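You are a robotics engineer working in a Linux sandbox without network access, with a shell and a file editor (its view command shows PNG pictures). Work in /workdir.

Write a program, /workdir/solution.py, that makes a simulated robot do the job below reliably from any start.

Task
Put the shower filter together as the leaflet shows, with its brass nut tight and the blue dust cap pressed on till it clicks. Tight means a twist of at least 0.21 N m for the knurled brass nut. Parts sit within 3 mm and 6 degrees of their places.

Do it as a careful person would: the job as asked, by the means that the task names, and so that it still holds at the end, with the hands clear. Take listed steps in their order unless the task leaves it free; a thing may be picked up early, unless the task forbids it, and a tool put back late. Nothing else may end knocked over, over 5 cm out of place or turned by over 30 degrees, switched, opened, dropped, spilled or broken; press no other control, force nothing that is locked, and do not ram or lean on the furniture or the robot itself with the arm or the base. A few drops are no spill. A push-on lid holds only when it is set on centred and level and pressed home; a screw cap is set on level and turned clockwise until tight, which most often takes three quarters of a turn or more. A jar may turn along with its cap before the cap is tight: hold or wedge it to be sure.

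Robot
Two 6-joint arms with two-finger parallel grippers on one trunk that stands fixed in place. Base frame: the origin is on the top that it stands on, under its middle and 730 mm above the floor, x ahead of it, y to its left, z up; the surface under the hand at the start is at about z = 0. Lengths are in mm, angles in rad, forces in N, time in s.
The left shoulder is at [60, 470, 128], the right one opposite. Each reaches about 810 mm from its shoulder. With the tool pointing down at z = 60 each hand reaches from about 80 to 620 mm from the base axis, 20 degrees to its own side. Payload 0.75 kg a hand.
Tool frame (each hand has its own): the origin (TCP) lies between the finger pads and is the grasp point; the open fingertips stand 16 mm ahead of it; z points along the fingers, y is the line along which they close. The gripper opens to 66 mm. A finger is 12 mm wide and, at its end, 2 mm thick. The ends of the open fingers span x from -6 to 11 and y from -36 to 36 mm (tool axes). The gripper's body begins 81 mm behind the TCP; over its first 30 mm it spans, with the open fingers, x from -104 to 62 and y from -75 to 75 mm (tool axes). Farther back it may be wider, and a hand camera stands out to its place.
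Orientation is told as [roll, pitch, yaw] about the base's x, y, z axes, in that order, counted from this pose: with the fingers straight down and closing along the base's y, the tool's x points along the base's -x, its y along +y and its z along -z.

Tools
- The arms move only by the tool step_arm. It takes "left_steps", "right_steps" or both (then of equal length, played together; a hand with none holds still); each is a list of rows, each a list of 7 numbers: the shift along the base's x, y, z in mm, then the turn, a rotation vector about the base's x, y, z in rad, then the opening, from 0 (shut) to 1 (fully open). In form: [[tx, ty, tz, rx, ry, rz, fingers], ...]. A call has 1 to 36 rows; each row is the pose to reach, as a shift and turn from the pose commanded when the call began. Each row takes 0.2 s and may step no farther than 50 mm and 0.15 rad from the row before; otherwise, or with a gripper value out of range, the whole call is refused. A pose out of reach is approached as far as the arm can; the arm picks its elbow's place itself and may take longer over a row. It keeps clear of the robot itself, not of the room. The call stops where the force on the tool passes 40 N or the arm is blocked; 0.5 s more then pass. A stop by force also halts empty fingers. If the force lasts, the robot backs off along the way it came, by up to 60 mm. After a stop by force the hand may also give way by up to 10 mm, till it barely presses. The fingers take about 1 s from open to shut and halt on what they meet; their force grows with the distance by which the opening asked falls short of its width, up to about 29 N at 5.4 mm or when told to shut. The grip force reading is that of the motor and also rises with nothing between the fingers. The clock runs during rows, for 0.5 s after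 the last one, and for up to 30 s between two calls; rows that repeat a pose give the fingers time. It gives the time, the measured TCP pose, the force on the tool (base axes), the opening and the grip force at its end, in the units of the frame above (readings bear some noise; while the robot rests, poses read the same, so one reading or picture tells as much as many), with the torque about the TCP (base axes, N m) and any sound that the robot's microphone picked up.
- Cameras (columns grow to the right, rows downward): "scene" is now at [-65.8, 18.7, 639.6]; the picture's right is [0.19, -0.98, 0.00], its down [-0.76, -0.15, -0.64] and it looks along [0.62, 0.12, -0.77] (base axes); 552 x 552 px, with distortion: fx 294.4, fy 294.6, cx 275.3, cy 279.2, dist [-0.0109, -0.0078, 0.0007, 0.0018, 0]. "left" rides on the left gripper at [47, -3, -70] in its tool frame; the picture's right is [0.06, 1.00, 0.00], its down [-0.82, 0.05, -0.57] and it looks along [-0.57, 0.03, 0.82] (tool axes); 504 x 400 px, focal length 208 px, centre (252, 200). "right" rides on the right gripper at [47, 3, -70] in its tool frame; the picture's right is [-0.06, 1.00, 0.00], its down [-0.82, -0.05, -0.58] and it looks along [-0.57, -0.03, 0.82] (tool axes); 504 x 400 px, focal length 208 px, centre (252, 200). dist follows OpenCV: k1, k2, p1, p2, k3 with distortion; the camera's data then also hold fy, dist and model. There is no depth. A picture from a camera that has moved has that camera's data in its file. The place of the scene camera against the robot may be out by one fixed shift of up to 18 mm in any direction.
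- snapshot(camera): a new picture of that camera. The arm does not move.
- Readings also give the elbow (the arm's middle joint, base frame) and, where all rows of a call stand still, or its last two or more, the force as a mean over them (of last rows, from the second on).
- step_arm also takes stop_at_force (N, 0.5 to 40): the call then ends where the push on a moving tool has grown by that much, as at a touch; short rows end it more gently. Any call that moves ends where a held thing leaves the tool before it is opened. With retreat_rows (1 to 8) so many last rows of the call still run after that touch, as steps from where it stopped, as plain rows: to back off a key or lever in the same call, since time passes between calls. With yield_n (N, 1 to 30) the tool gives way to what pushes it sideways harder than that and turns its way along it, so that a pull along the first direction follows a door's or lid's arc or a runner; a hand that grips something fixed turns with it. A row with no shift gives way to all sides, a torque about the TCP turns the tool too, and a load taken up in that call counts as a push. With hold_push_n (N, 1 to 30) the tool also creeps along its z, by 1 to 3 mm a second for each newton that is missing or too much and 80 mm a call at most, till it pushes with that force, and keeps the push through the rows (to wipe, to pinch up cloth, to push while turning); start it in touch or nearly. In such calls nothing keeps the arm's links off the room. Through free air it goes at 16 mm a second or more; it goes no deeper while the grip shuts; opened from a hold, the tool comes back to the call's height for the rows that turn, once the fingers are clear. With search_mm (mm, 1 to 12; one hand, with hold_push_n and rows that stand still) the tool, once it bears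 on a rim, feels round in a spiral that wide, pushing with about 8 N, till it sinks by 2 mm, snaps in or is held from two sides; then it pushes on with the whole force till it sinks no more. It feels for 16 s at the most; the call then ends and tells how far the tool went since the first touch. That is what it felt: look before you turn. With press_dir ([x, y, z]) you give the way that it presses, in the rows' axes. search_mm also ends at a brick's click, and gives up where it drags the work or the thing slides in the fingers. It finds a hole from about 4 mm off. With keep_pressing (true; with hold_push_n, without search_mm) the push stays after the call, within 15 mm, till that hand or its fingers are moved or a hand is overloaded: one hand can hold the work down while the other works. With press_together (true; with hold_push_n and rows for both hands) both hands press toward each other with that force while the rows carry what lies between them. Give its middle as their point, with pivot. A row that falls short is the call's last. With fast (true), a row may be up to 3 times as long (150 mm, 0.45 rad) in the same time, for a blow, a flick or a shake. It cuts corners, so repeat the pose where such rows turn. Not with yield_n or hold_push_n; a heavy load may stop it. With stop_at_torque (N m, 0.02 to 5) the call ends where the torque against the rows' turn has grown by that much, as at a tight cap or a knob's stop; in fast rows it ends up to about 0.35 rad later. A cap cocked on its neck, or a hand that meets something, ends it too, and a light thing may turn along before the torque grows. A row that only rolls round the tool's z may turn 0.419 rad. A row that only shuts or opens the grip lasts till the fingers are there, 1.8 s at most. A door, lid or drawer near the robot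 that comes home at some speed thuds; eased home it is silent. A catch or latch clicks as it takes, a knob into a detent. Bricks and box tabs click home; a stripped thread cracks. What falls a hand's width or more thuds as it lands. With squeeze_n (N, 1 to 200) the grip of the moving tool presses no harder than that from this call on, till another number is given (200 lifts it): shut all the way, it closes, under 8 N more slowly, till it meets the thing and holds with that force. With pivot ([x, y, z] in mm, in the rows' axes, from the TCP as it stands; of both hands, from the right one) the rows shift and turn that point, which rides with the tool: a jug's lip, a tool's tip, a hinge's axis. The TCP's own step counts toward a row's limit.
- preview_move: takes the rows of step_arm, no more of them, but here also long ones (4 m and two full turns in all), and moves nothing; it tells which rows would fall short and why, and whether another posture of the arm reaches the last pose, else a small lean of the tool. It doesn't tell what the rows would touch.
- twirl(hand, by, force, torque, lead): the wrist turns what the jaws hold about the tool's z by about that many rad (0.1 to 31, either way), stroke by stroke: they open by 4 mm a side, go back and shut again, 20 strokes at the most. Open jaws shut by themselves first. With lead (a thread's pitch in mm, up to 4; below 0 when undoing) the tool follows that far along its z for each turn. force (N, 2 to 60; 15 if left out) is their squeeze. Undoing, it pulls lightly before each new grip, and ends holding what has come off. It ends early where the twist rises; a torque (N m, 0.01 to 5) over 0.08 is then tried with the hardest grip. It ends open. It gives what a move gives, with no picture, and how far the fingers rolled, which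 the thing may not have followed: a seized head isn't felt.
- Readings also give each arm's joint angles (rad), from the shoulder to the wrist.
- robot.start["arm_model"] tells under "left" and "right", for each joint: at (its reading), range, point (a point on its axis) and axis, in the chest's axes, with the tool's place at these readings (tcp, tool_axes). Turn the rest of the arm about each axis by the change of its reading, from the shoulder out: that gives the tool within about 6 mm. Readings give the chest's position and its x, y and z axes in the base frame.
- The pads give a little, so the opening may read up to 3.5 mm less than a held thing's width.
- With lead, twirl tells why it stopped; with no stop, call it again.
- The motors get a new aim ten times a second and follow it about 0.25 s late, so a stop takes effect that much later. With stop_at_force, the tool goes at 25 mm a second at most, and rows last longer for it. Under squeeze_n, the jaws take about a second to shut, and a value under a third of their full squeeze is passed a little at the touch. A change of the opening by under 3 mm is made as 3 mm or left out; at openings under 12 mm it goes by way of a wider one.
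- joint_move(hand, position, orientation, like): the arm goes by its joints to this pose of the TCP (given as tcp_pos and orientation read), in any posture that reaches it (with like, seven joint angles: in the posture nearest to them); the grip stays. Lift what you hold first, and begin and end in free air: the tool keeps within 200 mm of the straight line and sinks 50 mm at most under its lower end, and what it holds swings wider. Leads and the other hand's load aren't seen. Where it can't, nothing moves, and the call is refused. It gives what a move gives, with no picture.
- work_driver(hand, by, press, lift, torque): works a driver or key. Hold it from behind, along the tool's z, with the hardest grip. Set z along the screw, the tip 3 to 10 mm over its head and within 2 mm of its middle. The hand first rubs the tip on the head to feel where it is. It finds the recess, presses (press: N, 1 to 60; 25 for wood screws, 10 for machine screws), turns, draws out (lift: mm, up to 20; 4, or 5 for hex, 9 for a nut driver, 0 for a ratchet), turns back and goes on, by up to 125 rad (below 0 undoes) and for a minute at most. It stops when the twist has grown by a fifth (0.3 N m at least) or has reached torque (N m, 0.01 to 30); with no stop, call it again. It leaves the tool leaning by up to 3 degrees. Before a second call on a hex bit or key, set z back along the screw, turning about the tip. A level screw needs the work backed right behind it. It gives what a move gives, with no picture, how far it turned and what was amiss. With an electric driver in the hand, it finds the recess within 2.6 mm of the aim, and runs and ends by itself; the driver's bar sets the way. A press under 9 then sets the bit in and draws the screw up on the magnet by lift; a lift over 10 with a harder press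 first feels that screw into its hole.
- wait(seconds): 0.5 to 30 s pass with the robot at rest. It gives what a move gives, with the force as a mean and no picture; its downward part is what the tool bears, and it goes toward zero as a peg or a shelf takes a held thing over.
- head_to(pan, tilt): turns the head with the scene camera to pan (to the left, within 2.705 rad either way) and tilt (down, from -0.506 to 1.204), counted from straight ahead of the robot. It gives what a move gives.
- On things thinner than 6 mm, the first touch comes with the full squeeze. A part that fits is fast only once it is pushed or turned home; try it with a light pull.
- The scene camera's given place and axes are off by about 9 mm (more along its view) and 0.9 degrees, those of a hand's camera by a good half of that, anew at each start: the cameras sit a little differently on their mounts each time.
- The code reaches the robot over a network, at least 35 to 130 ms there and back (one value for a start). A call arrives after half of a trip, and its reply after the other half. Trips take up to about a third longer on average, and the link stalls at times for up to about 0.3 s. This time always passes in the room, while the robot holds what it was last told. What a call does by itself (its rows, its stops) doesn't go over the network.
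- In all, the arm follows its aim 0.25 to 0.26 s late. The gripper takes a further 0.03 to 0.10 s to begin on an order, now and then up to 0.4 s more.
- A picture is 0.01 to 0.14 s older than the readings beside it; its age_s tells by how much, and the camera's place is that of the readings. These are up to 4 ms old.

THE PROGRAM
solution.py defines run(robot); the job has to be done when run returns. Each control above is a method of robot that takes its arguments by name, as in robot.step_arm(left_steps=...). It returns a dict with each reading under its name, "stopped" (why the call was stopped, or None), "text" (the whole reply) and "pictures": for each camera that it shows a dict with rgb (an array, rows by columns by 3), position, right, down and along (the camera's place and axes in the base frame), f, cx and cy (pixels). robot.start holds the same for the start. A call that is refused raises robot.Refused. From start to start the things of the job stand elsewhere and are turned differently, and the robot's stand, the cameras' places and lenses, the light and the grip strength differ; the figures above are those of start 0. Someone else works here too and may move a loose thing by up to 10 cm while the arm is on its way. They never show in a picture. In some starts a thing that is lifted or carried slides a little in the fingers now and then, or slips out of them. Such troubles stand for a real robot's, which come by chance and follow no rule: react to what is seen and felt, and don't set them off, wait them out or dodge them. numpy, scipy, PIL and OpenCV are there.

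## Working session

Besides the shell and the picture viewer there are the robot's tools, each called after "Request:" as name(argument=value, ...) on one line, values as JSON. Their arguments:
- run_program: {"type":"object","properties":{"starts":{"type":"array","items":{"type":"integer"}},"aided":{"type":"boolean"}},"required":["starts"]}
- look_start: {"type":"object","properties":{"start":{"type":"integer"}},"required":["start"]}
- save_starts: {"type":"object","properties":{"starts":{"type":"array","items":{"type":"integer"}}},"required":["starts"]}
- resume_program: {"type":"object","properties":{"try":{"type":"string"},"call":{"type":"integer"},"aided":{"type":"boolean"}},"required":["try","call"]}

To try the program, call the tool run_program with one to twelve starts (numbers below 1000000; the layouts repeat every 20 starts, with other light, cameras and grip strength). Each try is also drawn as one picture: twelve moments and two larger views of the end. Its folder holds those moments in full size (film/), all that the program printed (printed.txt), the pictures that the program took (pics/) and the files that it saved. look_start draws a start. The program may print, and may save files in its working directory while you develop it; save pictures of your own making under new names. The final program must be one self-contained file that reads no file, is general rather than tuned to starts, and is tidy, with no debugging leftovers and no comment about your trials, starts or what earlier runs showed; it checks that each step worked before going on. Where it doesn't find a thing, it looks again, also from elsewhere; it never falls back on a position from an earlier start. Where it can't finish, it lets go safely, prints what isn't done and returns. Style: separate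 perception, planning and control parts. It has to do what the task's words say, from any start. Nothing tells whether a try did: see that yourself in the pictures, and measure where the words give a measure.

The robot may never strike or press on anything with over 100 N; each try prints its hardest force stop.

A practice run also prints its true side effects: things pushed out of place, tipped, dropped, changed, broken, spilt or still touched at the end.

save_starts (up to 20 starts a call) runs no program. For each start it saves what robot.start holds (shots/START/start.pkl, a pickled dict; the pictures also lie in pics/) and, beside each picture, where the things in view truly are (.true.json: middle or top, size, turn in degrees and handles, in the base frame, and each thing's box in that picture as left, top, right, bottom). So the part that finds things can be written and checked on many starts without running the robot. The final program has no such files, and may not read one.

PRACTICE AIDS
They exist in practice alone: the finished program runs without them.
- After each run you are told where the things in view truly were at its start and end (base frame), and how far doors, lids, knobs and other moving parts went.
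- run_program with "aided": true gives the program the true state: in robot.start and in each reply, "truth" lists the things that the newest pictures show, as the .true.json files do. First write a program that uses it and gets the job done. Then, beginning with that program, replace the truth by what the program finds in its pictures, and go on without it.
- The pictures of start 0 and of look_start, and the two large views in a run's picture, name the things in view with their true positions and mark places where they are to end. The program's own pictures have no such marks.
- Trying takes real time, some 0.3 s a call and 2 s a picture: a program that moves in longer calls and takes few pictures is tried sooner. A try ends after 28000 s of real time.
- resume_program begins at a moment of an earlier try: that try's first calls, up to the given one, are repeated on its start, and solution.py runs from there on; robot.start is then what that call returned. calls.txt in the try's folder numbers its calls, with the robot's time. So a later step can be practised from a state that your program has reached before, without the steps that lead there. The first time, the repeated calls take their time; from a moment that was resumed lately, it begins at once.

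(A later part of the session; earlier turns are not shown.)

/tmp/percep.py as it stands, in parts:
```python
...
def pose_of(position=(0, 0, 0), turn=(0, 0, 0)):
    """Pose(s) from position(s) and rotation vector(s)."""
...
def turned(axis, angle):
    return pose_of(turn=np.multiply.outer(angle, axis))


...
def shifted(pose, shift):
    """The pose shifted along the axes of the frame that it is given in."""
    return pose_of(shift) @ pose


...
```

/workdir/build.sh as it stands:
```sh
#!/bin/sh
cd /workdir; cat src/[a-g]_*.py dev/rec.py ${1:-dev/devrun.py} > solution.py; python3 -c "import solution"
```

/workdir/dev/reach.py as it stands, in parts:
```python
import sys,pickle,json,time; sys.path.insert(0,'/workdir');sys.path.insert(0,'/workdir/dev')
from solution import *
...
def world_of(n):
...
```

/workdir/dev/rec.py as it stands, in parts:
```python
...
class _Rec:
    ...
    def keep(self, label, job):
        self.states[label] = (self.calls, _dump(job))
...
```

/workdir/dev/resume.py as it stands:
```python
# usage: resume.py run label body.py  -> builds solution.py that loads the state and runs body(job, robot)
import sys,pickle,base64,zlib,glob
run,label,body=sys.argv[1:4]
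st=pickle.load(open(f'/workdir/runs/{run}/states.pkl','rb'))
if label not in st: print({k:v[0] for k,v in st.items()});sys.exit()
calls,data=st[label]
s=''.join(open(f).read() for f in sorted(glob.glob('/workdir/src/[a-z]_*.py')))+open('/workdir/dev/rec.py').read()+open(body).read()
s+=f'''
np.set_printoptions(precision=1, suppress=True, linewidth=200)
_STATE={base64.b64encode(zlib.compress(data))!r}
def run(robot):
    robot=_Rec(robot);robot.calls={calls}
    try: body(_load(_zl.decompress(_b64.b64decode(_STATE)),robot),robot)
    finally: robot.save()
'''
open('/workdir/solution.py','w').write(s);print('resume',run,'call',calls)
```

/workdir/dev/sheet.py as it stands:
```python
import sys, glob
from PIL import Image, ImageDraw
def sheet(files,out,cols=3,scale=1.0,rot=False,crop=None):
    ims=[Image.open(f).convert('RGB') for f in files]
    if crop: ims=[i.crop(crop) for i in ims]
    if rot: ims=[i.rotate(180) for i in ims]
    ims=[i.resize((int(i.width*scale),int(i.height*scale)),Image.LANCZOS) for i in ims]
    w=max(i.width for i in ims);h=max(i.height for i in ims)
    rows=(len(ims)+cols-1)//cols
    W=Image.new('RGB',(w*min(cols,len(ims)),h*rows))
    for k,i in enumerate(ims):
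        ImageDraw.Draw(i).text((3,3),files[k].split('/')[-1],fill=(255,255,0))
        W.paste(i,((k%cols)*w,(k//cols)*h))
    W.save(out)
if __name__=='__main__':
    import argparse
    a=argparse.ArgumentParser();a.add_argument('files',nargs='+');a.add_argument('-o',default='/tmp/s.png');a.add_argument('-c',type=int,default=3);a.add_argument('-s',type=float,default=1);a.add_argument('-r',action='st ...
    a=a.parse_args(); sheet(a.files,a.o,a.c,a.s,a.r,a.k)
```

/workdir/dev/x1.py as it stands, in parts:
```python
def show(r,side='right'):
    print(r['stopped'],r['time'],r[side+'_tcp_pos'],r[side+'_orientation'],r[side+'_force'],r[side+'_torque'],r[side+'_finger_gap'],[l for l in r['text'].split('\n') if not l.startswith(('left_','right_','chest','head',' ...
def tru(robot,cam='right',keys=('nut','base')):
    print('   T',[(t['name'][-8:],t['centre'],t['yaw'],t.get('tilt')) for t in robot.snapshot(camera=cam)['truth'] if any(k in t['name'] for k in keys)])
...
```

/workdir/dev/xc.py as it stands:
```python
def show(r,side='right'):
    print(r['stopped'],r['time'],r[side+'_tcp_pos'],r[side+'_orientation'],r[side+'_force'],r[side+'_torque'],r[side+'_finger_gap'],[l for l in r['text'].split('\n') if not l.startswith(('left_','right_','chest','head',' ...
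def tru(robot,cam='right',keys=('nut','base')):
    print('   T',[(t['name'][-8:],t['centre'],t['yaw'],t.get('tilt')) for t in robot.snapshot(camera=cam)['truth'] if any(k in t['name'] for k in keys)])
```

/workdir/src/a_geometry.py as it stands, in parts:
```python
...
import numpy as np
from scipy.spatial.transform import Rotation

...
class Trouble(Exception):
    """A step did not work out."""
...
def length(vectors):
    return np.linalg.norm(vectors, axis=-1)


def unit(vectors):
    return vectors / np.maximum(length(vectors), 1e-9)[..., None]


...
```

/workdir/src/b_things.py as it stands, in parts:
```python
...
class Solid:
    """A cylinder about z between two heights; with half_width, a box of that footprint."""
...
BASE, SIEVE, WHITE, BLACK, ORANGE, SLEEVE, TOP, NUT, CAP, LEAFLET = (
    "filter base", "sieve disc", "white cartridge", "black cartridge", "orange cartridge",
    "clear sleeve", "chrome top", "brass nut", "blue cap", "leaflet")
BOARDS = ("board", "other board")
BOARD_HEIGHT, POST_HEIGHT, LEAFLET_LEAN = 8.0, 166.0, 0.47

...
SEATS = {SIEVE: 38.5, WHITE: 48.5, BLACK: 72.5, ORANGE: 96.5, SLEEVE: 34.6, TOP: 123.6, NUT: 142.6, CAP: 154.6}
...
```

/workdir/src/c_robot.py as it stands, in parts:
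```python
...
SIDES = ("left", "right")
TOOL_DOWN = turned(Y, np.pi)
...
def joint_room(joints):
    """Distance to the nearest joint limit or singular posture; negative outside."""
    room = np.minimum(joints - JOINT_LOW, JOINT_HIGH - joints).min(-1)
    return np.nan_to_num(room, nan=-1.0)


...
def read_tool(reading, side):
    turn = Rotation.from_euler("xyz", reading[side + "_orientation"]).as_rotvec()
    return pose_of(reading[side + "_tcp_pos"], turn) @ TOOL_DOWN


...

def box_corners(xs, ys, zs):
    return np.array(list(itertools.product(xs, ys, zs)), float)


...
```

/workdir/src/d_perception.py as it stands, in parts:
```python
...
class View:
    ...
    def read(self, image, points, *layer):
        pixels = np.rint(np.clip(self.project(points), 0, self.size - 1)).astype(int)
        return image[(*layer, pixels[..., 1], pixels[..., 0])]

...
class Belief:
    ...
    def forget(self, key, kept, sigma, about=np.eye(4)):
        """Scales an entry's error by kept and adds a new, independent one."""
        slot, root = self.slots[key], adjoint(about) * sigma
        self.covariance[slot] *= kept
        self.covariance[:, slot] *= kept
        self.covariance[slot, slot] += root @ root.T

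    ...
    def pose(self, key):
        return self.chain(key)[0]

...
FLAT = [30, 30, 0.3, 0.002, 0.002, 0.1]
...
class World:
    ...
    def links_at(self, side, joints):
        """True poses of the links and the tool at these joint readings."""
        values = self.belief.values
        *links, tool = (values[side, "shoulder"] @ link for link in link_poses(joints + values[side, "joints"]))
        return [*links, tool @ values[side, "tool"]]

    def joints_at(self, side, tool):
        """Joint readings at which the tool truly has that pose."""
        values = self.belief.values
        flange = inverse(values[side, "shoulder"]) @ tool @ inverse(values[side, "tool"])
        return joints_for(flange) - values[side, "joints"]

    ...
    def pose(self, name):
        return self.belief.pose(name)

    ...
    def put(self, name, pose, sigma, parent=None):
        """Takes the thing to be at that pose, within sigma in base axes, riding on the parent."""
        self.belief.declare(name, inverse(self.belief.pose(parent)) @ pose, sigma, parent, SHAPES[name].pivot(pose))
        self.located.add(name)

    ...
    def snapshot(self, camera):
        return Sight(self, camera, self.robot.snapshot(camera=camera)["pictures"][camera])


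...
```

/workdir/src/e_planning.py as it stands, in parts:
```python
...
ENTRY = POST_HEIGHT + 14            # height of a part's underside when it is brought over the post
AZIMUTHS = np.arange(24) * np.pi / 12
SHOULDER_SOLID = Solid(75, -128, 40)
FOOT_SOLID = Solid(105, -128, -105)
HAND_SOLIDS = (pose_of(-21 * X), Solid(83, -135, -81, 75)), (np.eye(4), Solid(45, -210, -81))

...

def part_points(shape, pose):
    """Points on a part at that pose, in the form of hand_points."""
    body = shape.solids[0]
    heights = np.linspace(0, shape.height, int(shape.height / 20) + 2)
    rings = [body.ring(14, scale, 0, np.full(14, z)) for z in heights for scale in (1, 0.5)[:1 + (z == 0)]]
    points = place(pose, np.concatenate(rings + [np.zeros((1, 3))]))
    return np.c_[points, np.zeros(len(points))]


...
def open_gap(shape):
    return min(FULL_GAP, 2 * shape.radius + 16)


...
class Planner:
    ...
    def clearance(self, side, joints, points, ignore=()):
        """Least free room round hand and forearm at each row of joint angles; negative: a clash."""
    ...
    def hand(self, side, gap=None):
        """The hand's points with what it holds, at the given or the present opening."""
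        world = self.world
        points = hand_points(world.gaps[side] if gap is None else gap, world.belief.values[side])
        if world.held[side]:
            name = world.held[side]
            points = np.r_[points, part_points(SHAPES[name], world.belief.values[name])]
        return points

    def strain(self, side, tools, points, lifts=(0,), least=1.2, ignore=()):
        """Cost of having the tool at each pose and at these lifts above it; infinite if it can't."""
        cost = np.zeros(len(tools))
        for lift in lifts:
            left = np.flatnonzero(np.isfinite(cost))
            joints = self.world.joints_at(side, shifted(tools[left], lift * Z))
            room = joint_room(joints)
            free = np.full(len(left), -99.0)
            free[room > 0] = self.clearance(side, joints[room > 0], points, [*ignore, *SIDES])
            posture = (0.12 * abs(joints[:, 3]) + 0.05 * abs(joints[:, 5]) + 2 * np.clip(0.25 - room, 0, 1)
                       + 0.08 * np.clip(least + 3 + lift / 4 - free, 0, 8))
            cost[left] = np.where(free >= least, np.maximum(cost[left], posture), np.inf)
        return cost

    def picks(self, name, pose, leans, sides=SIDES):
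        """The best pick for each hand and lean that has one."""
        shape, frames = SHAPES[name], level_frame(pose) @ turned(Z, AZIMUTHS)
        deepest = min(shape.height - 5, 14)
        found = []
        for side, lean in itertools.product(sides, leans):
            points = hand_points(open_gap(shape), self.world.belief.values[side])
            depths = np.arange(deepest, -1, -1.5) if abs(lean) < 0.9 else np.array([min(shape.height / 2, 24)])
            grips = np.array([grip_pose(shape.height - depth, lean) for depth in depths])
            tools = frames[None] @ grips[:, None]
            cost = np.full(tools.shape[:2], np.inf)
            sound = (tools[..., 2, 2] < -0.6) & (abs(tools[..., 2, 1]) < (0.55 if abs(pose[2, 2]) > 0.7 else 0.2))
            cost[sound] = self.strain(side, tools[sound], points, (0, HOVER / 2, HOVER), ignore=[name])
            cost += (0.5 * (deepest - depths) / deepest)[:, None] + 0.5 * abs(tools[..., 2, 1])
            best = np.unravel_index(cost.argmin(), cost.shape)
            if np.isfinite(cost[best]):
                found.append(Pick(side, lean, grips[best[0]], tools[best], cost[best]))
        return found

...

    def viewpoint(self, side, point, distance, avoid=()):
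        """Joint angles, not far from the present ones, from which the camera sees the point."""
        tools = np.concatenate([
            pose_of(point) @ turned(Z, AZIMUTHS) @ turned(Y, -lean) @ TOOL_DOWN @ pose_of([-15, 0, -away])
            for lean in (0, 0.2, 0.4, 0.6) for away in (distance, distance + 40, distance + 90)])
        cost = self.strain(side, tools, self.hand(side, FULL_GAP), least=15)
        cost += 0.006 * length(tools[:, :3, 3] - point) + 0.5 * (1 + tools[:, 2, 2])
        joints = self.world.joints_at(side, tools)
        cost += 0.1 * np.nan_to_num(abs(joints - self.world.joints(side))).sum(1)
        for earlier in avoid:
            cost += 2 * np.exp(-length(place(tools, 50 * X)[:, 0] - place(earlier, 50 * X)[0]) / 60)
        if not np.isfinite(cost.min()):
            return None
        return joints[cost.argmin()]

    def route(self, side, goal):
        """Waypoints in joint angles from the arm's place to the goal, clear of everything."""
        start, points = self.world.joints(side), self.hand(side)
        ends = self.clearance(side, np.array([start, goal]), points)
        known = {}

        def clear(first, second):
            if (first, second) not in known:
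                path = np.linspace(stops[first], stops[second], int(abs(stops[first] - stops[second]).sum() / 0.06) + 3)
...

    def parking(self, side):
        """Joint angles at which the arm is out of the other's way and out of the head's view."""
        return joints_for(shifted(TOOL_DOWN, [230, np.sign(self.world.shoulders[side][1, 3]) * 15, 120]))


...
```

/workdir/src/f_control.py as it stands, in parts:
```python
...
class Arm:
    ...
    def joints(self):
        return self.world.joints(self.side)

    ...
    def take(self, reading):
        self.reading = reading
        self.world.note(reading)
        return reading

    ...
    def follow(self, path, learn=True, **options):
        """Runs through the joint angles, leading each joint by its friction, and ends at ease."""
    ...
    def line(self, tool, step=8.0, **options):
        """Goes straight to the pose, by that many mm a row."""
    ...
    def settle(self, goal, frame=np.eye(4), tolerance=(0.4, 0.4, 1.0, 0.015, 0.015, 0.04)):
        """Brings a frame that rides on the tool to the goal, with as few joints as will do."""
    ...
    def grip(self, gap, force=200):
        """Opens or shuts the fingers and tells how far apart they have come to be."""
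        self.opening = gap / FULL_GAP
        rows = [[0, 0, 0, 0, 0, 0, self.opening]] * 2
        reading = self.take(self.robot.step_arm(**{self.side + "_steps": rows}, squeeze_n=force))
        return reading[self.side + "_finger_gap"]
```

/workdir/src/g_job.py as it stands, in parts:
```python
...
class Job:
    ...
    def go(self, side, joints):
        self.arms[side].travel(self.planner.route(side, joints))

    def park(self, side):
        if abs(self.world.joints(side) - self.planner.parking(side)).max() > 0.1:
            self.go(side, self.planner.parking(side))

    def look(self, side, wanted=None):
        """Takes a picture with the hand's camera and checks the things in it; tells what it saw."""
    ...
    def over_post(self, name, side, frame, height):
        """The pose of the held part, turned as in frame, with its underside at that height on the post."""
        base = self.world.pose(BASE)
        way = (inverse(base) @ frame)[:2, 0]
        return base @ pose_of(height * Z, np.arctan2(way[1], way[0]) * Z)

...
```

View /tmp/s.png

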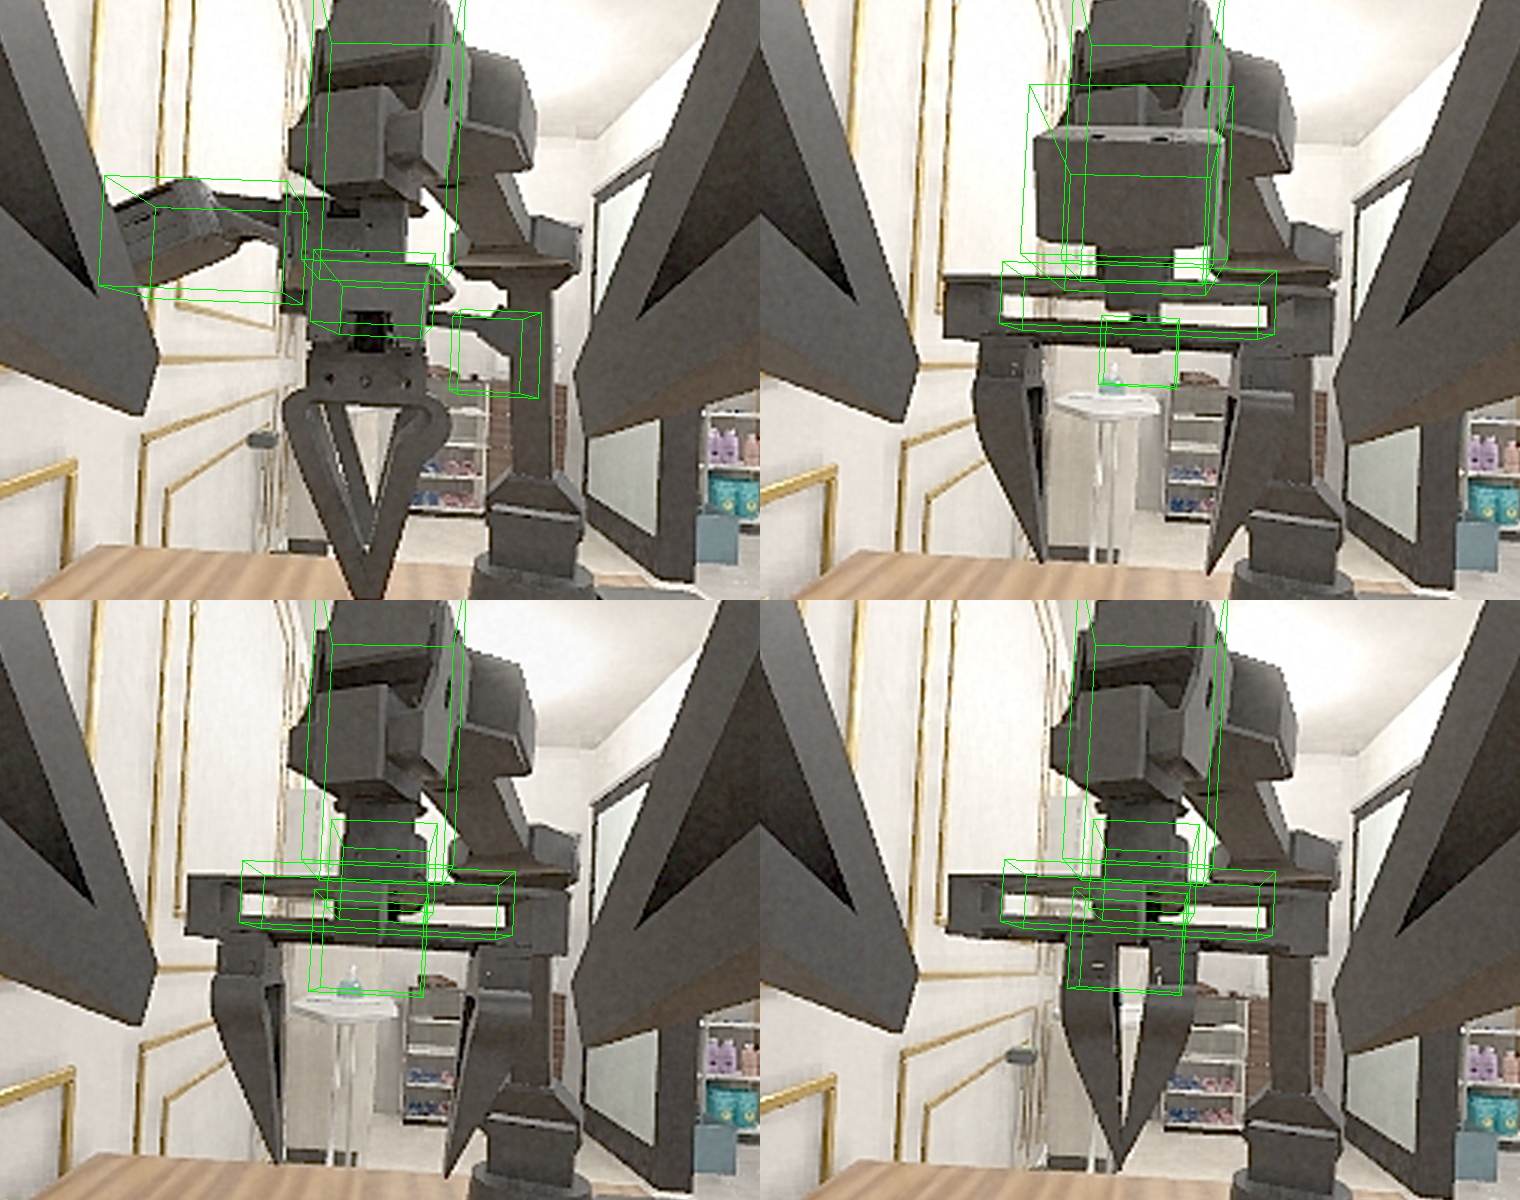

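```bash
cd /workdir
python3 - <<'E'
import re
p='/workdir/src/e_planning.py';s=open(p).read()
old=s[s.index("HAND_SOLIDS ="):s.index("def part_points")]
new='''HAND_SOLIDS = [(np.eye(4), Solid(28, -105, -50, 75)), (pose_of(-70 * X), Solid(36, -135, -93, 24)),
               (pose_of(45 * X), Solid(18, -90, -58)), (np.eye(4), Solid(36, -215, -105))]


def hand_points(gap):
    """Points on the hand, in the tool's frame, each with the room it needs: rows of x, y, z, room."""
    tips = np.array([(8, 0, 15), (-1, 0, 16.5), (8, 2.5, 14), (-1, 2.5, 15)])
    roots = np.array([(25, 7, -54), (-27, 7, -54), (25, 30, -50), (-27, 30, -50)])
    share = np.array([0, 0.1, 0.2, 0.35, 0.5, 0.75, 1])[:, None, None]
    finger = (tips + share * (roots - tips)).reshape(-1, 3) + gap / 2 * Y
    finger = np.c_[finger, 0.05 * (16.5 - finger[:, 2])]
    rail = box_corners((-18, 0, 18), np.linspace(-69, 69, 11), [-87], [10])
    mount = np.r_[box_corners([-98], (-16, 0, 16), (-103, -120), [10]),
                  box_corners((-80, -62, -44), (-16, 0, 16), [-112], [10])]
    camera = np.array([(50, 0, -75, 19), (34, 0, -86, 10)])
    return np.r_[finger, finger * [1, -1, 1, 1], rail, mount, camera]


'''
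s=s.replace(old,new)
s=s.replace("hand_points(world.gaps[side] if gap is None else gap, world.belief.values[side])","hand_points(world.gaps[side] if gap is None else gap)")
s=s.replace("hand_points(open_gap(shape), self.world.belief.values[side])","hand_points(open_gap(shape))")
s=s.replace("    def viewpoint(self",'''    def holding(self, side):
        """The tool's pose, in the base's frame, with both fingertips on the plate; and its cost."""
        tools = np.array([turned(Z, edge * np.pi / 2 + skew) @ pose_of([-30, 0, PLATE_HEIGHT], -lean * Y)
                          @ TOOL_DOWN @ pose_of(-FINGERTIP)
                          for edge in range(4) for skew in (-0.12, 0, 0.12) for lean in (0.8, 0.87, 0.94)])
        points = hand_points(HOLDING_GAP)
        cost = self.strain(side, self.world.pose(BASE) @ tools, points[points[:, 2] < 0], (0, 20, 40))
        cost += 4 * abs(np.linspace(-0.07, 0.07, 3))[np.arange(len(tools)) % 3] + 2 * (abs(tools[:, :2, 1]).min(1))
        return tools[cost.argmin()], cost.min()

    def viewpoint(self''')
s=s.replace("AZIMUTHS = ","FINGERTIP = np.array([7.5, 0.0, 15.0])\nHOLDING_GAP = 58.0\nAZIMUTHS = ",1)
open(p,'w').write(s)
p='/workdir/src/c_robot.py';s=open(p).read()
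s=s.replace('''def box_corners(xs, ys, zs):
    return np.array(list(itertools.product(xs, ys, zs)), float)''','''def box_corners(*ranges):
    return np.array(list(itertools.product(*ranges)), float)''')
open(p,'w').write(s)
p='/workdir/src/b_things.py';s=open(p).read()
s=s.replace("BOARD_HEIGHT, POST_HEIGHT, LEAFLET_LEAN = 8.0, 166.0, 0.47","BOARD_HEIGHT, PLATE_HEIGHT, POST_HEIGHT, LEAFLET_LEAN = 8.0, 8.0, 166.0, 0.47")
open(p,'w').write(s)
E
./build.sh; cat > dev/reach2.py <<'E'
import sys;sys.path.insert(0,'/workdir/dev')
from reach import *
np.set_printoptions(precision=2,suppress=True)
for n in range(20):
    w,p=world_of(n)
    for k in list(SEATS)[:7]:
        w.put(k,w.pose(BASE)@pose_of(SEATS[k]*Z),FLAT,BASE);w.stack.append(k);w.studied.add(k)
    o=[]
    for s in SIDES:
        t,c=p.holding(s);j=w.joints_at(s,w.pose(BASE)@t)
        jv=[w.joints_at(s,w.pose(BASE)@pose_of(z*Z)@TOOL_DOWN)[2] for z in (160,200)]
        o.append(f"{s[0]} vert elbow {np.array(jv)} hold {c:.2f} lean {np.degrees(np.arccos(-t[2,2])):.0f} {j}")
    print(n,' | '.join(o))
E
OMP_NUM_THREADS=1 python3 dev/reach2.py
```

```text
0 l vert elbow [1.59 1.48] hold 0.20 lean 50 [-1.38  0.7   1.47  0.65  1.59 -2.42] | r vert elbow [nan nan] hold 0.38 lean 50 [ 1.38  0.65  1.56 -1.26  0.43  1.6 ]
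1 l vert elbow [0.78 0.54] hold 0.21 lean 50 [-0.66  0.76  1.35 -0.93  1.27  2.03] | r vert elbow [0.36  nan] hold 0.23 lean 50 [ 0.71  0.91  1.04  0.87  1.43 -1.95]
2 l vert elbow [0.81 0.58] hold 0.22 lean 50 [-1.29  0.65  1.55  1.02  1.1  -2.02] | r vert elbow [nan nan] hold 0.22 lean 50 [ 1.31  0.74  1.37 -1.06  0.93  1.79]
3 l vert elbow [1.24 1.11] hold 0.23 lean 50 [-0.98  0.58  1.7  -0.98  1.17  2.17] | r vert elbow [1.16 1.02] hold 0.27 lean 50 [ 1.05  0.4   2.05  1.38  0.75 -2.17]
4 l vert elbow [0.8  0.56] hold 0.26 lean 50 [-0.68  0.93  1.01 -0.82  1.56  2.05] | r vert elbow [0.41  nan] hold 0.22 lean 50 [ 0.72  0.73  1.41  1.    1.12 -1.95]
5 l vert elbow [1.44 1.32] hold 0.23 lean 50 [-1.39  0.48  1.89  1.01  1.12 -2.26] | r vert elbow [nan nan] hold 0.21 lean 50 [ 1.44  0.91  1.05 -0.97  1.06  1.66]
6 l vert elbow [1.3  1.17] hold 0.25 lean 50 [-0.7   0.44  1.96 -1.16  0.96  2.2 ] | r vert elbow [nan nan] hold 0.44 lean 50 [ 0.86  0.89  1.08  0.89  1.37 -1.93]
7 l vert elbow [nan nan] hold 0.25 lean 50 [-0.89  0.58  1.7  -1.28  0.67  1.88] | r vert elbow [1.22 1.08] hold 0.22 lean 50 [ 1.45  0.61  1.64 -0.95  1.21  2.17]
8 l vert elbow [1.12 0.97] hold 0.20 lean 50 [-0.96  0.83  1.21 -0.79  1.54  2.17] | r vert elbow [1.19 1.06] hold 0.32 lean 50 [ 1.05  0.31  2.21  1.72  0.56 -2.29]
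9 l vert elbow [0.95 0.77] hold 0.32 lean 50 [-0.88  0.96  0.95 -0.77  1.66  2.11] | r vert elbow [1.11 0.97] hold 0.29 lean 50 [ 0.88  0.38  2.08  1.47  0.67 -2.17]
10 l vert elbow [1.67 1.56] hold 0.19 lean 50 [-0.72  0.72  1.43 -0.58  1.67  2.5 ] | r vert elbow [nan nan] hold 0.45 lean 50 [ 1.13  0.62  1.62  1.33  0.4  -1.66]
11 l vert elbow [0.89 0.69] hold 0.65 lean 50 [-1.22  1.01  0.86  0.77  1.7  -2.08] | r vert elbow [nan nan] hold 0.99 lean 50 [ 1.12  0.59  1.67 -1.44  0.25  1.65]
12 l vert elbow [1.39 1.27] hold 0.26 lean 50 [-0.5   0.37  2.09 -1.26  0.88  2.25] | r vert elbow [nan nan] hold 0.71 lean 50 [ 1.    0.66  1.55  1.24  0.38 -1.54]
13 l vert elbow [1.63 1.52] hold 0.26 lean 50 [-0.67  0.3   2.23 -1.22  0.94  2.35] | r vert elbow [nan nan] hold 0.48 lean 50 [ 0.99  1.04  0.79  0.88  1.45 -1.81]
14 l vert elbow [1.24 1.11] hold 0.21 lean 50 [-0.73  0.75  1.37 -0.8   1.47  2.21] | r vert elbow [0.4 nan] hold 0.24 lean 50 [ 0.87  0.61  1.64  1.15  0.88 -1.94]
15 l vert elbow [0.88 0.68] hold 0.28 lean 50 [-0.92  0.42  2.   -1.49  0.61  2.1 ] | r vert elbow [1.11 0.96] hold 0.31 lean 50 [ 0.84  0.96  0.96  0.73  1.73 -2.18]
16 l vert elbow [0.45  nan] hold 0.52 lean 50 [-0.89  1.06  0.75 -0.82  1.65  1.95] | r vert elbow [1.31 1.18] hold 0.27 lean 50 [ 0.76  0.37  2.09  1.32  0.82 -2.22]
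17 l vert elbow [0.87 0.67] hold 0.22 lean 50 [-0.55  0.69  1.48 -0.97  1.19  2.05] | r vert elbow [nan nan] hold inf lean 46 [0.74  nan  nan 1.74 2.34 0.  ]
18 l vert elbow [1.32 1.2 ] hold 0.22 lean 50 [-0.78  0.62  1.62 -0.89  1.3   2.22] | r vert elbow [0.65  nan] hold 0.24 lean 50 [ 0.92  0.6   1.66  1.14  0.92 -1.98]
19 l vert elbow [1.43 1.31] hold 0.26 lean 50 [-1.61  0.38  2.08  1.22  0.92 -2.26] | r vert elbow [nan nan] hold 0.72 lean 50 [ 0.94  1.04  0.78  0.83  1.59 -1.93]
```

```bash
cd /workdir; cat dev/xc.py - > dev/x1.py <<'E'
def body(job,robot):
    w=job.world;arm=job.arms['right'];side='right';helper=job.arms['left']
    w.held[side]=None
    w.put(NUT,w.pose(BASE)@pose_of(152.5*Z),[.3,.3,1,.01,.01,0],BASE);w.stack.append(NUT)
    w.belief.forget(BASE,1,[2,2,0,0,0,.03])
    arm.line(shifted(arm.tool,25*Z),5)
    job.look(side)
    hold,cost=job.planner.holding('left')
    job.go('left',w.joints_at('left',shifted(w.pose(BASE)@hold,30*Z)))
    helper.grip(HOLDING_GAP)
    print(job.look('left'))
    helper.line(shifted(w.pose(BASE)@hold,5*Z),6)
    print(helper.settle(shifted(w.pose(BASE)@hold,4*Z),tolerance=(1.5,1.5,1.5,.03,.03,.02)))
    helper.line(w.pose(BASE)@hold,2,learn=False);show(helper.reading,'left')
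    tru(robot,'left')
    r=helper.take(robot.step_arm(left_steps=[[0,0,0,0,0,0,helper.opening]]*10,hold_push_n=15,press_dir=[0,0,-1],keep_pressing=True));show(r,'left');tru(robot,'left')
    robot.keep('held',job)
    def roll(to,**o):
        j=arm.joints.copy();n=int(abs(to-j[5])/0.14)+1
        path=np.tile(j,(n,1));path[:,5]=np.linspace(j[5],to,n+1)[1:]
        return arm.follow(path,learn=False,**o)
    arm.grip(42)
    for k in range(4):
        arm.grip(42)
        roll(-2.3)
        w.belief.forget(BASE,1,[2,2,0,0,0,.05])
        w.belief.forget(NUT,1,[0,0,2,0,0,0]);seen=job.look(side)
        z=w.belief.values[NUT][2,3]
        goal=job.over_post(NUT,side,arm.tool,z+4+11)@pose_of(turn=np.pi*X)
        if k==0:
            arm.line(goal,4);job.look(side);goal=job.over_post(NUT,side,arm.tool,z+4+11)@pose_of(turn=np.pi*X)
        e=arm.settle(goal,tolerance=(.4,.4,1,.015,.015,1))
        print(k,seen.get(NUT),seen.get(BASE),'z',round(z,1),e*[1,1,1,57,57,57],arm.joints)
        arm.grip(0,20)
        r=roll(2.3);show(r);print('    helper',r['left_tcp_pos'],r['left_force'])
        tru(robot)
    arm.grip(42)
    robot.keep('four',job)
E
python3 dev/resume.py 010_start9 down dev/x1.py
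```

```text
resume 010_start9 call 229
```

Request:
resume_program(try="010_start9", call=229, aided=true)

```text
start 9: the program crashed; ended at 393 s after 2 calls; force stops 0; side effects: none; picture: runs/014_start9/film.png
truly, at the start (base frame, mm): filter base middle [237.0, -12.0, 83.0], turned 105.0 degrees; sieve disc middle [251.0, 391.0, 13.0], turned -12.0 degrees; white felt cartridge middle [314.0, 204.0, 17.0], turned 172.0 degrees; black carbon cartridge middle [169.0, 294.0, 20.0], turned 168.0 degrees; orange mineral cartridge middle [330.0, 305.0, 20.0], turned 96.0 degrees; clear filter sleeve middle [357.0, -332.0, 51.0], turned -2.0 degrees; chrome filter top middle [160.0, -208.0, 18.0], turned 62.0 degrees; knurled brass nut middle [269.0, -105.0, 6.0], turned -80.0 degrees; blue dust cap middle [214.0, -311.0, 16.0], turned 40.0 degrees; shower filter leaflet middle [512.0, 51.0, 133.0], turned -89.0 degrees; housing board middle [229.0, -239.0, 4.0], turned -88.0 degrees; cartridge board middle [255.0, 296.0, 4.0], turned -70.0 degrees
truly, at the end (base frame, mm): filter base middle [238.0, -14.0, 83.0], turned 105.0 degrees; white felt cartridge middle [239.0, -18.0, 61.0], turned 168.0 degrees; black carbon cartridge middle [239.0, -17.0, 85.0], turned 155.0 degrees; orange mineral cartridge middle [239.0, -17.0, 109.0], turned 67.0 degrees; clear filter sleeve middle [239.0, -17.0, 81.0], turned 58.0 degrees; chrome filter top middle [238.0, -17.0, 133.0], turned 47.0 degrees; knurled brass nut middle [239.0, -17.0, 158.0], turned 72.0 degrees; blue dust cap middle [214.0, -311.0, 16.0], turned 40.0 degrees; housing board middle [229.0, -239.0, 4.0], turned -88.0 degrees; shower filter leaflet middle [512.0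, 51.0, 133.0], turned -89.0 degrees; cartridge board middle [255.0, 296.0, 4.0], turned -70.0 degrees
Traceback (most recent call last):
  File "solution.py", line 1524, in run
    try: body(_load(_zl.decompress(_b64.b64decode(_STATE)),robot),robot)
         ~~~~^^^^^^^^^^^^^^^^^^^^^^^^^^^^^^^^^^^^^^^^^^^^^^^^^^^^^^^^^^^
  File "solution.py", line 1489, in body
    job.go('left',w.joints_at('left',shifted(w.pose(BASE)@hold,30*Z)))
    ~~~~~~^^^^^^^^^^^^^^^^^^^^^^^^^^^^^^^^^^^^^^^^^^^^^^^^^^^^^^^^^^^^
  File "solution.py", line 1307, in go
    self.arms[side].travel(self.planner.route(side, joints))
                           ~~~~~~~~~~~~~~~~~~^^^^^^^^^^^^^^
  File "solution.py", line 1149, in route
    raise Trouble(f"the {side} arm has no clear way")
<run_path>.Trouble: the left arm has no clear way
```

```bash
cd /workdir; python3 - <<'E'
p='/workdir/src/e_planning.py';s=open(p).read()
old=s[s.index("    def route(self"):s.index("    def parking(self")]
new='''    def detours(self, side, joints):
        """Postures above, behind and nearer to the shoulder than the given one."""
        tool = self.world.links_at(side, joints)[-1]
        home = unit((self.world.shoulders[side] - tool)[:3, 3] * [1, 1, 0])
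        shifts = [lift * Z + back * home for lift in (0, 30, 70, 130, 200) for back in (0, 60, 140)]
        shifts += [-back * tool[:3, 2] for back in (40, 100)]
        postures = self.world.joints_at(side, shifted(tool, shifts))
        return postures[joint_room(postures) > -0.05]

    def route(self, side, goal):
        """Waypoints in joint angles from the arm's place to the goal, clear of everything."""
        start, points = self.world.joints(side), self.hand(side)
        ends = np.array([start, goal])
        end_room = self.clearance(side, ends, points)
        end_spots = self.world.links_at(side, ends)[-1][:, :3, 3]

        def free(path):
            spots = self.world.links_at(side, path)[-1][:, None, :3, 3]
            needed = (end_room - 1.5 + 0.15 * length(spots - end_spots)).min(1)
            return self.clearance(side, path, points) >= np.minimum(needed, 18)

        vias = np.concatenate([self.detours(side, joints) for joints in (start, goal, self.parking(side))])
        stops = np.r_[ends, vias[free(vias)]]
        spans, proven = length(stops[:, None] - stops) + 0.1, set()
        while True:
            onward = dijkstra(spans, indices=1, return_predecessors=True)[1]
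            route = [0]
            while route[-1] != 1:
                route.append(onward[route[-1]])
                if route[-1] < 0:
                    raise Trouble(f"the {side} arm has no clear way")
            for leg in set(itertools.pairwise(route)) - proven:
                first, second = stops[list(leg)]
                if not free(np.linspace(first, second, int(abs(second - first).sum() / 0.06) + 3)).all():
                    spans[leg] = spans[leg[::-1]] = np.inf
                    break
                proven.add(leg)
            else:
                return stops[route[1:]]

'''
s=s.replace(old,new)
s=s.replace('''def strain(self, side, tools, points, lifts=(0,), least=1.2, ignore=()):
        """Cost of having the tool at each pose and at these lifts above it; infinite if it can't."""''','''def strain(self, side, tools, points, lifts=(0,), least=1.2, ignore=(), slant=0.0):
        """Cost of having the tool at each pose and at these lifts above it; infinite if it can't."""''')
s=s.replace("joints = self.world.joints_at(side, shifted(tools[left], lift * Z))","joints = self.world.joints_at(side, shifted(tools[left], lift * Z) @ pose_of(-slant * lift * Z))")
s=s.replace("points[points[:, 2] < 0], (0, 20, 40))","points[points[:, 2] < 0], (0, 10, 25), slant=1.0)")
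open(p,'w').write(s)
p='/workdir/src/a_geometry.py';s=open(p).read()
s=s.replace("from scipy.spatial","from scipy.sparse.csgraph import dijkstra\nfrom scipy.spatial")
open(p,'w').write(s)
p='/workdir/dev/x1.py';s=open(p).read()
s=s.replace("    job.look(side)\n    hold,cost","    job.look(side);over=arm.joints.copy();job.park(side)\n    hold,cost")
s=s.replace("shifted(w.pose(BASE)@hold,30*Z)))","shifted(w.pose(BASE)@hold,25*Z)@pose_of(-25*Z)))")
s=s.replace("    arm.grip(42)\n    for k","    arm.grip(42);job.go(side,over)\n    for k")
open(p,'w').write(s)
E
python3 dev/resume.py 010_start9 down dev/x1.py
```

```text
resume 010_start9 call 229
```

Request:
resume_program(try="010_start9", call=229, aided=true)

```text
start 9: the program ran to its end; ended at 530 s after 61 calls; force stops 0; side effects: sf base is still touched; picture: runs/015_start9/film.png
truly, at the start (base frame, mm): filter base middle [237.0, -12.0, 83.0], turned 105.0 degrees; sieve disc middle [251.0, 391.0, 13.0], turned -12.0 degrees; white felt cartridge middle [314.0, 204.0, 17.0], turned 172.0 degrees; black carbon cartridge middle [169.0, 294.0, 20.0], turned 168.0 degrees; orange mineral cartridge middle [330.0, 305.0, 20.0], turned 96.0 degrees; clear filter sleeve middle [357.0, -332.0, 51.0], turned -2.0 degrees; chrome filter top middle [160.0, -208.0, 18.0], turned 62.0 degrees; knurled brass nut middle [269.0, -105.0, 6.0], turned -80.0 degrees; blue dust cap middle [214.0, -311.0, 16.0], turned 40.0 degrees; shower filter leaflet middle [512.0, 51.0, 133.0], turned -89.0 degrees; housing board middle [229.0, -239.0, 4.0], turned -88.0 degrees; cartridge board middle [255.0, 296.0, 4.0], turned -70.0 degrees
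truly, at the end (base frame, mm): filter base middle [237.0, -14.0, 83.0], turned 104.0 degrees; sieve disc middle [238.0, -17.0, 44.0], turned -61.0 degrees; white felt cartridge middle [238.0, -17.0, 61.0], turned 167.0 degrees; black carbon cartridge middle [238.0, -17.0, 85.0], turned 154.0 degrees; orange mineral cartridge middle [238.0, -17.0, 109.0], turned 66.0 degrees; clear filter sleeve middle [238.0, -17.0, 81.0], turned 57.0 degrees; chrome filter top middle [238.0, -17.0, 133.0], turned 46.0 degrees; knurled brass nut middle [238.0, -17.0, 154.0], turned 105.0 degrees; blue dust cap middle [214.0, -311.0, 16.0], turned 40.0 degrees; housing board middle [229.0, -239.0, 4.0], turned -88.0 degrees; shower filter leaflet middle [512.0, 51.0, 133.0], turned -89.0 degrees; cartridge board middle [255.0, 296.0, 4.0], turned -70.0 degrees
{'leaflet': None, 'filter base': True, 'board': True, 'other board': None, 'sieve disc': None, 'black cartridge': None, 'orange cartridge': None, 'blue cap': None, 'white cartridge': None, 'chrome top': None, 'clear sleeve': None, 'brass nut': None}
[ 0.   0.7  0.8  0.   0.  -0. ]
None 415.1 [276.0, -11.0, 33.0] [-0.014, -0.899, -2.821] [-12.8, 14.7, 1.3] [-0.17, -0.16, 0.19] 59.0 []
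   T [('ter base', [238.0, -14.0, 83.0], 105.0, 0), ('rass nut', [239.0, -17.0, 158.0], 72.0, 0)]
None 417.7 [276.7, -17.0, 33.2] [0.021, -0.909, -2.829] [7.8, -10.0, 17.0] [0.71, 0.35, -0.25] 58.9 []
   T [('ter base', [238.0, -14.0, 83.0], 105.0, 0), ('rass nut', [239.0, -17.0, 158.0], 72.0, 0)]
0 True None z 151.5 [ 0.3  0.4 -0.9 -0.5 -0.  -0.1] [ 1.2  0.5  1.1 -0.   1.6 -2.3]
None 448.2 [240.9, -18.6, 167.1] [0.005, -0.04, -1.096] [-3.3, -9.6, -10.3] [0.22, -0.12, 0.07] 29.2 []
    helper [276.7, -16.7, 33.3] [1.5, -0.1, 17.3]
   T [('ter base', [238.0, -14.0, 83.0], 105.0, 0), ('rass nut', [238.0, -17.0, 158.0], 170.0, 0)]
1 True None z 151.0 [ 0.2  0.1 -0.1 -0.9  0.3 -0.1] [ 1.2  0.5  1.1 -0.   1.6 -2.3]
None 474.0 [240.6, -18.2, 165.2] [0.011, -0.042, -1.096] [-5.4, -15.2, -9.2] [0.42, -0.04, 0.05] 28.1 []
    helper [276.8, -16.7, 33.3] [-0.8, -0.3, 16.3]
   T [('ter base', [238.0, -14.0, 83.0], 105.0, 0), ('rass nut', [238.0, -17.0, 157.0], -97.0, 0)]
2 True None z 149.7 [-0.1 -0.1 -1.6 -1.2  0.3 -0. ] [ 1.2  0.5  1.1 -0.   1.6 -2.3]
None 502.8 [240.9, -18.7, 165.4] [0.012, -0.054, -1.094] [2.6, 4.2, 1.6] [-0.34, 0.23, 0.01] 27.9 []
    helper [276.9, -16.7, 33.3] [-0.6, 0.1, 16.8]
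   T [('ter base', [237.0, -14.0, 83.0], 105.0, 0), ('rass nut', [238.0, -17.0, 155.0], 6.0, 0)]
3 True None z 148.5 [-0.3  0.3 -0.8 -0.7 -0.3  0.1] [ 1.2  0.5  1.1 -0.   1.6 -2.3]
None 528.5 [241.0, -18.2, 162.5] [-0.002, -0.035, -1.101] [-2.2, -4.4, -0.2] [0.16, 0.09, 0.01] 29.0 []
    helper [276.9, -16.7, 33.3] [-0.2, -0.2, 17.1]
   T [('ter base', [237.0, -14.0, 83.0], 104.0, 0), ('rass nut', [238.0, -17.0, 154.0], 105.0, 0)]
```

```bash
cd /workdir; ls runs/015_start9/film | tail -2; f=$(ls runs/015_start9/pics/*.png | tail -3); python3 dev/sheet.py runs/015_start9/film/$(ls runs/015_start9/film | tail -1) $f -c 2 -s 1
```

```text
10_512s.png
11_530s.png
```

View /tmp/s.png

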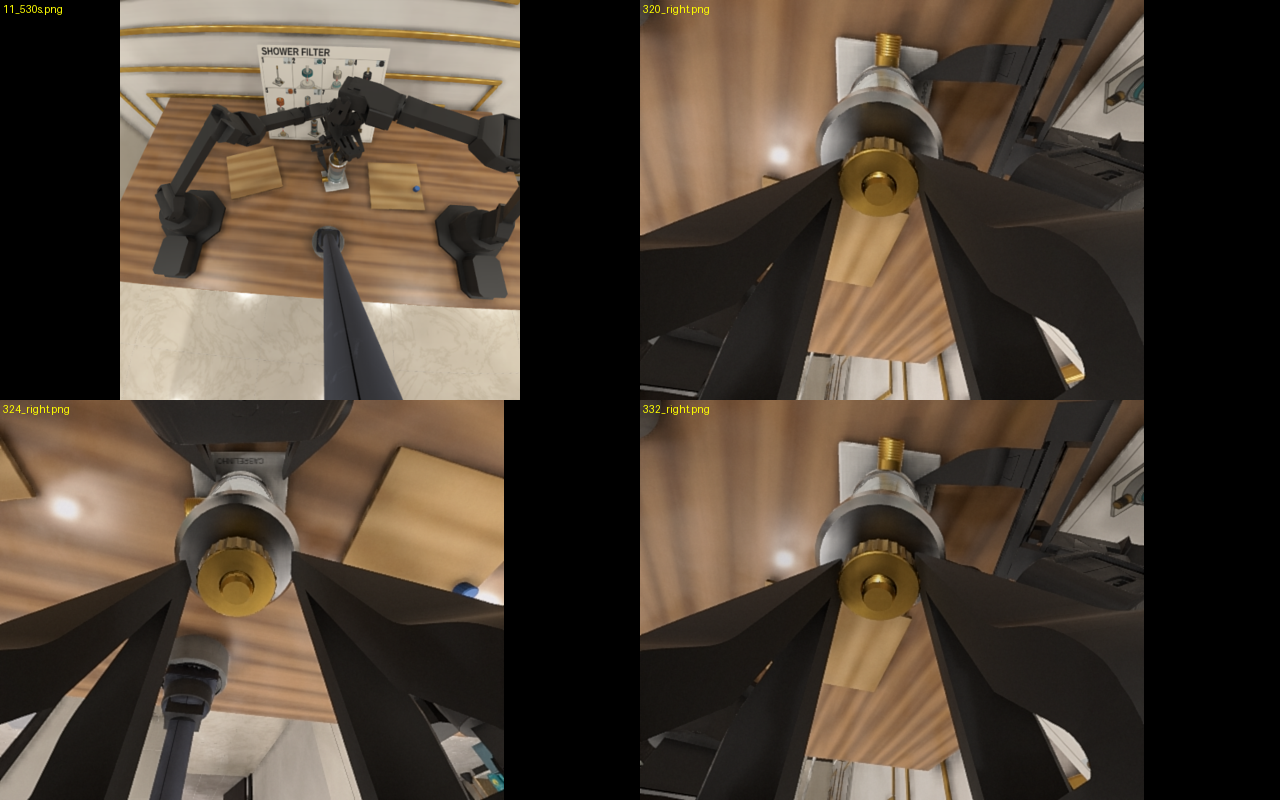

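```bash
cd /workdir; cat dev/xc.py - > dev/x1.py <<'E'
def body(job,robot):
    w=job.world;arm=job.arms['right'];side='right';helper=job.arms['left']
    def roll(to,step=0.14,**o):
        j=arm.joints.copy();n=int(abs(to-j[5])/step)+1
        path=np.tile(j,(n,1));path[:,5]=np.linspace(j[5],to,n+1)[1:]
        return arm.follow(path,learn=False,**o)
    def regrip(at,force):
        arm.grip(42)
        roll(at)
        w.belief.forget(BASE,1,[1,1,0,0,0,.03])
        w.belief.forget(NUT,1,[0,0,2,0,0,0]);seen=job.look(side)
        z=w.belief.values[NUT][2,3]
        goal=job.over_post(NUT,side,arm.tool,z+5+11)@pose_of(turn=np.pi*X)
        e=arm.settle(goal,tolerance=(.4,.4,1,.015,.015,1))
        print(seen.get(NUT),seen.get(BASE),'z',round(z,1),e*[1,1,1,57,57,57])
        arm.grip(0,force)
    for k in range(8):
        regrip(-2.2,20)
        r=roll(2.3,stop_at_torque=0.15);show(r);print(arm.joints[5])
        tru(robot)
        if r['stopped']: break
    print(r['text'][:200])
    arm.aim=read_tool(r,side)
    robot.keep('snug',job)
    arm.grip(0,200)
    for k in range(14):
        r=arm.take(robot.step_arm(right_steps=[[0,0,0,0,0,-0.06,0]]*3))
        print(round(arm.joints[5],3),r['right_torque'],r['stopped'],r.get('sound'),[(t['yaw']) for t in robot.snapshot(camera='right')['truth'] if 'nut' in t['name'] or 'base' in t['name']] if k%2 else '')
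E
python3 dev/resume.py 015_start9 four dev/x1.py
```

```text
resume 015_start9 call 290
```

Request:
resume_program(try="015_start9", call=290, aided=true)

```text
start 9: the program ran to its end; ended at 711 s after 86 calls; force stops 0; side effects: sf base is still touched; sf nut is still touched; picture: runs/016_start9/film.png
truly, at the start (base frame, mm): filter base middle [237.0, -12.0, 83.0], turned 105.0 degrees; sieve disc middle [251.0, 391.0, 13.0], turned -12.0 degrees; white felt cartridge middle [314.0, 204.0, 17.0], turned 172.0 degrees; black carbon cartridge middle [169.0, 294.0, 20.0], turned 168.0 degrees; orange mineral cartridge middle [330.0, 305.0, 20.0], turned 96.0 degrees; clear filter sleeve middle [357.0, -332.0, 51.0], turned -2.0 degrees; chrome filter top middle [160.0, -208.0, 18.0], turned 62.0 degrees; knurled brass nut middle [269.0, -105.0, 6.0], turned -80.0 degrees; blue dust cap middle [214.0, -311.0, 16.0], turned 40.0 degrees; shower filter leaflet middle [512.0, 51.0, 133.0], turned -89.0 degrees; housing board middle [229.0, -239.0, 4.0], turned -88.0 degrees; cartridge board middle [255.0, 296.0, 4.0], turned -70.0 degrees
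truly, at the end (base frame, mm): filter base middle [232.0, -11.0, 84.0], turned 101.0 degrees; sieve disc middle [233.0, -15.0, 45.0], turned -64.0 degrees; white felt cartridge middle [232.0, -15.0, 62.0], turned 163.0 degrees; black carbon cartridge middle [232.0, -14.0, 86.0], turned 150.0 degrees; orange mineral cartridge middle [232.0, -14.0, 110.0], turned 62.0 degrees; clear filter sleeve middle [231.0, -15.0, 82.0], turned 57.0 degrees; chrome filter top middle [232.0, -14.0, 133.0], turned 70.0 degrees; knurled brass nut middle [232.0, -13.0, 149.0], turned -64.0 degrees; blue dust cap middle [214.0, -311.0, 16.0], turned 40.0 degrees; housing board middle [229.0, -239.0, 4.0], turned -88.0 degrees; shower filter leaflet middle [512.0, 51.0, 133.0], turned -89.0 degrees; cartridge board middle [255.0, 296.0, 4.0], turned -70.0 degrees
, ('rass nut', [237.0, -15.0, 152.0], -51.0, 0)]
True None z 145.6 [ 0.  -0.6 -0.9  0.7  1.9 -0.1]
None 614.5 [237.0, -15.6, 160.7] [0.035, -0.019, -1.084] [-5.1, -7.2, -2.7] [0.3, 0.04, 0.05] 28.1 []
2.2998818631961044
   T [('ter base', [234.0, -12.0, 83.0], 100.0, 0), ('rass nut', [235.0, -14.0, 150.0], 45.0, 0)]
True None z 144.2 [-0.2  0.4 -0.4 -0.9  0.9 -0. ]
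None 643.0 [237.4, -16.1, 159.4] [0.019, -0.042, -1.084] [-3.7, -11.5, -5.9] [0.28, 0.07, 0.1] 27.9 []
2.3006631561263093
   T [('ter base', [234.0, -12.0, 83.0], 100.0, 0), ('rass nut', [235.0, -15.0, 149.0], 152.0, 0)]
True None z 142.4 [ 0.3  0.1 -1.2 -0.6  1.3  0. ]
None 679.0 [234.2, -13.0, 159.7] [0.031, -0.032, -1.068] [-4.0, -5.6, -3.4] [0.28, 0.04, 0.28] 27.5 []
2.2936014461849172
   T [('ter base', [234.0, -13.0, 84.0], 99.0, 1), ('rass nut', [235.0, -17.0, 149.0], -65.0, 1)]
True None z 141.1 [ 0.4  0.2 -0.1 -0.2 -0.1  0.2]
STOP right stopped in row 4 (right hand): the torque grew by the amount asked; the commanded pose is now the measured one time: 693.9
left_tcp_pos: [276.3, -16.8, 33.2]
left_orientation: [0.024, -0.911, -2.831]
left_force: [3.0, -3.2, 17.5]
left_still pressing with: 15
left_torque: [0.57, 0.24, -0.11]
left_finger_gap: 58
stopped in row 4 (right hand): the torque grew by the amount asked; the commanded pose is now the measured one 693.9 [237.4, -17.6, 156.9] [0.026, 0.008, -2.997] [-2.5, -7.1, 0.1] [0.33, -0.11, -0.14] 28.1 ['stopped in row 4 (right hand): the torque grew by the amount asked; the commanded pose is now the measured one']
-2.080475715954922
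   T [('ter base', [233.0, -13.0, 83.0], 102.0, 0), ('rass nut', [233.0, -16.0, 148.0], -63.0, 0)]
time: 693.9
left_tcp_pos: [276.3, -16.8, 33.2]
left_orientation: [0.024, -0.911, -2.831]
left_force: [3.0, -3.2, 17.5]
left_still pressing with: 15
left_torque: [0.57, 0.24, -0.11]
left_finger_gap: 58
-2.061 [0.29, -0.03, 0.37] None None 
-1.996 [0.43, -0.08, 0.29] None None [101.0, -63.0]
-1.931 [0.39, -0.03, 0.25] None None 
-1.877 [0.44, -0.27, 0.28] None None [101.0, -63.0]
-1.802 [0.38, -0.29, 0.12] None None 
-1.747 [0.42, -0.19, 0.12] None None [101.0, -63.0]
-1.687 [0.45, -0.21, 0.1] None None 
-1.633 [0.01, -0.16, 0.25] None None [101.0, -63.0]
-1.573 [0.14, -0.01, 0.23] None None 
-1.503 [0.08, -0.13, 0.09] None None [101.0, -64.0]
-1.452 [0.2, -0.21, 0.22] None None 
-1.375 [0.2, -0.1, -0.09] None None [101.0, -64.0]
-1.315 [0.17, -0.2, -0.03] None None 
-1.256 [0.13, -0.16, -0.01] None None [101.0, -64.0]
```

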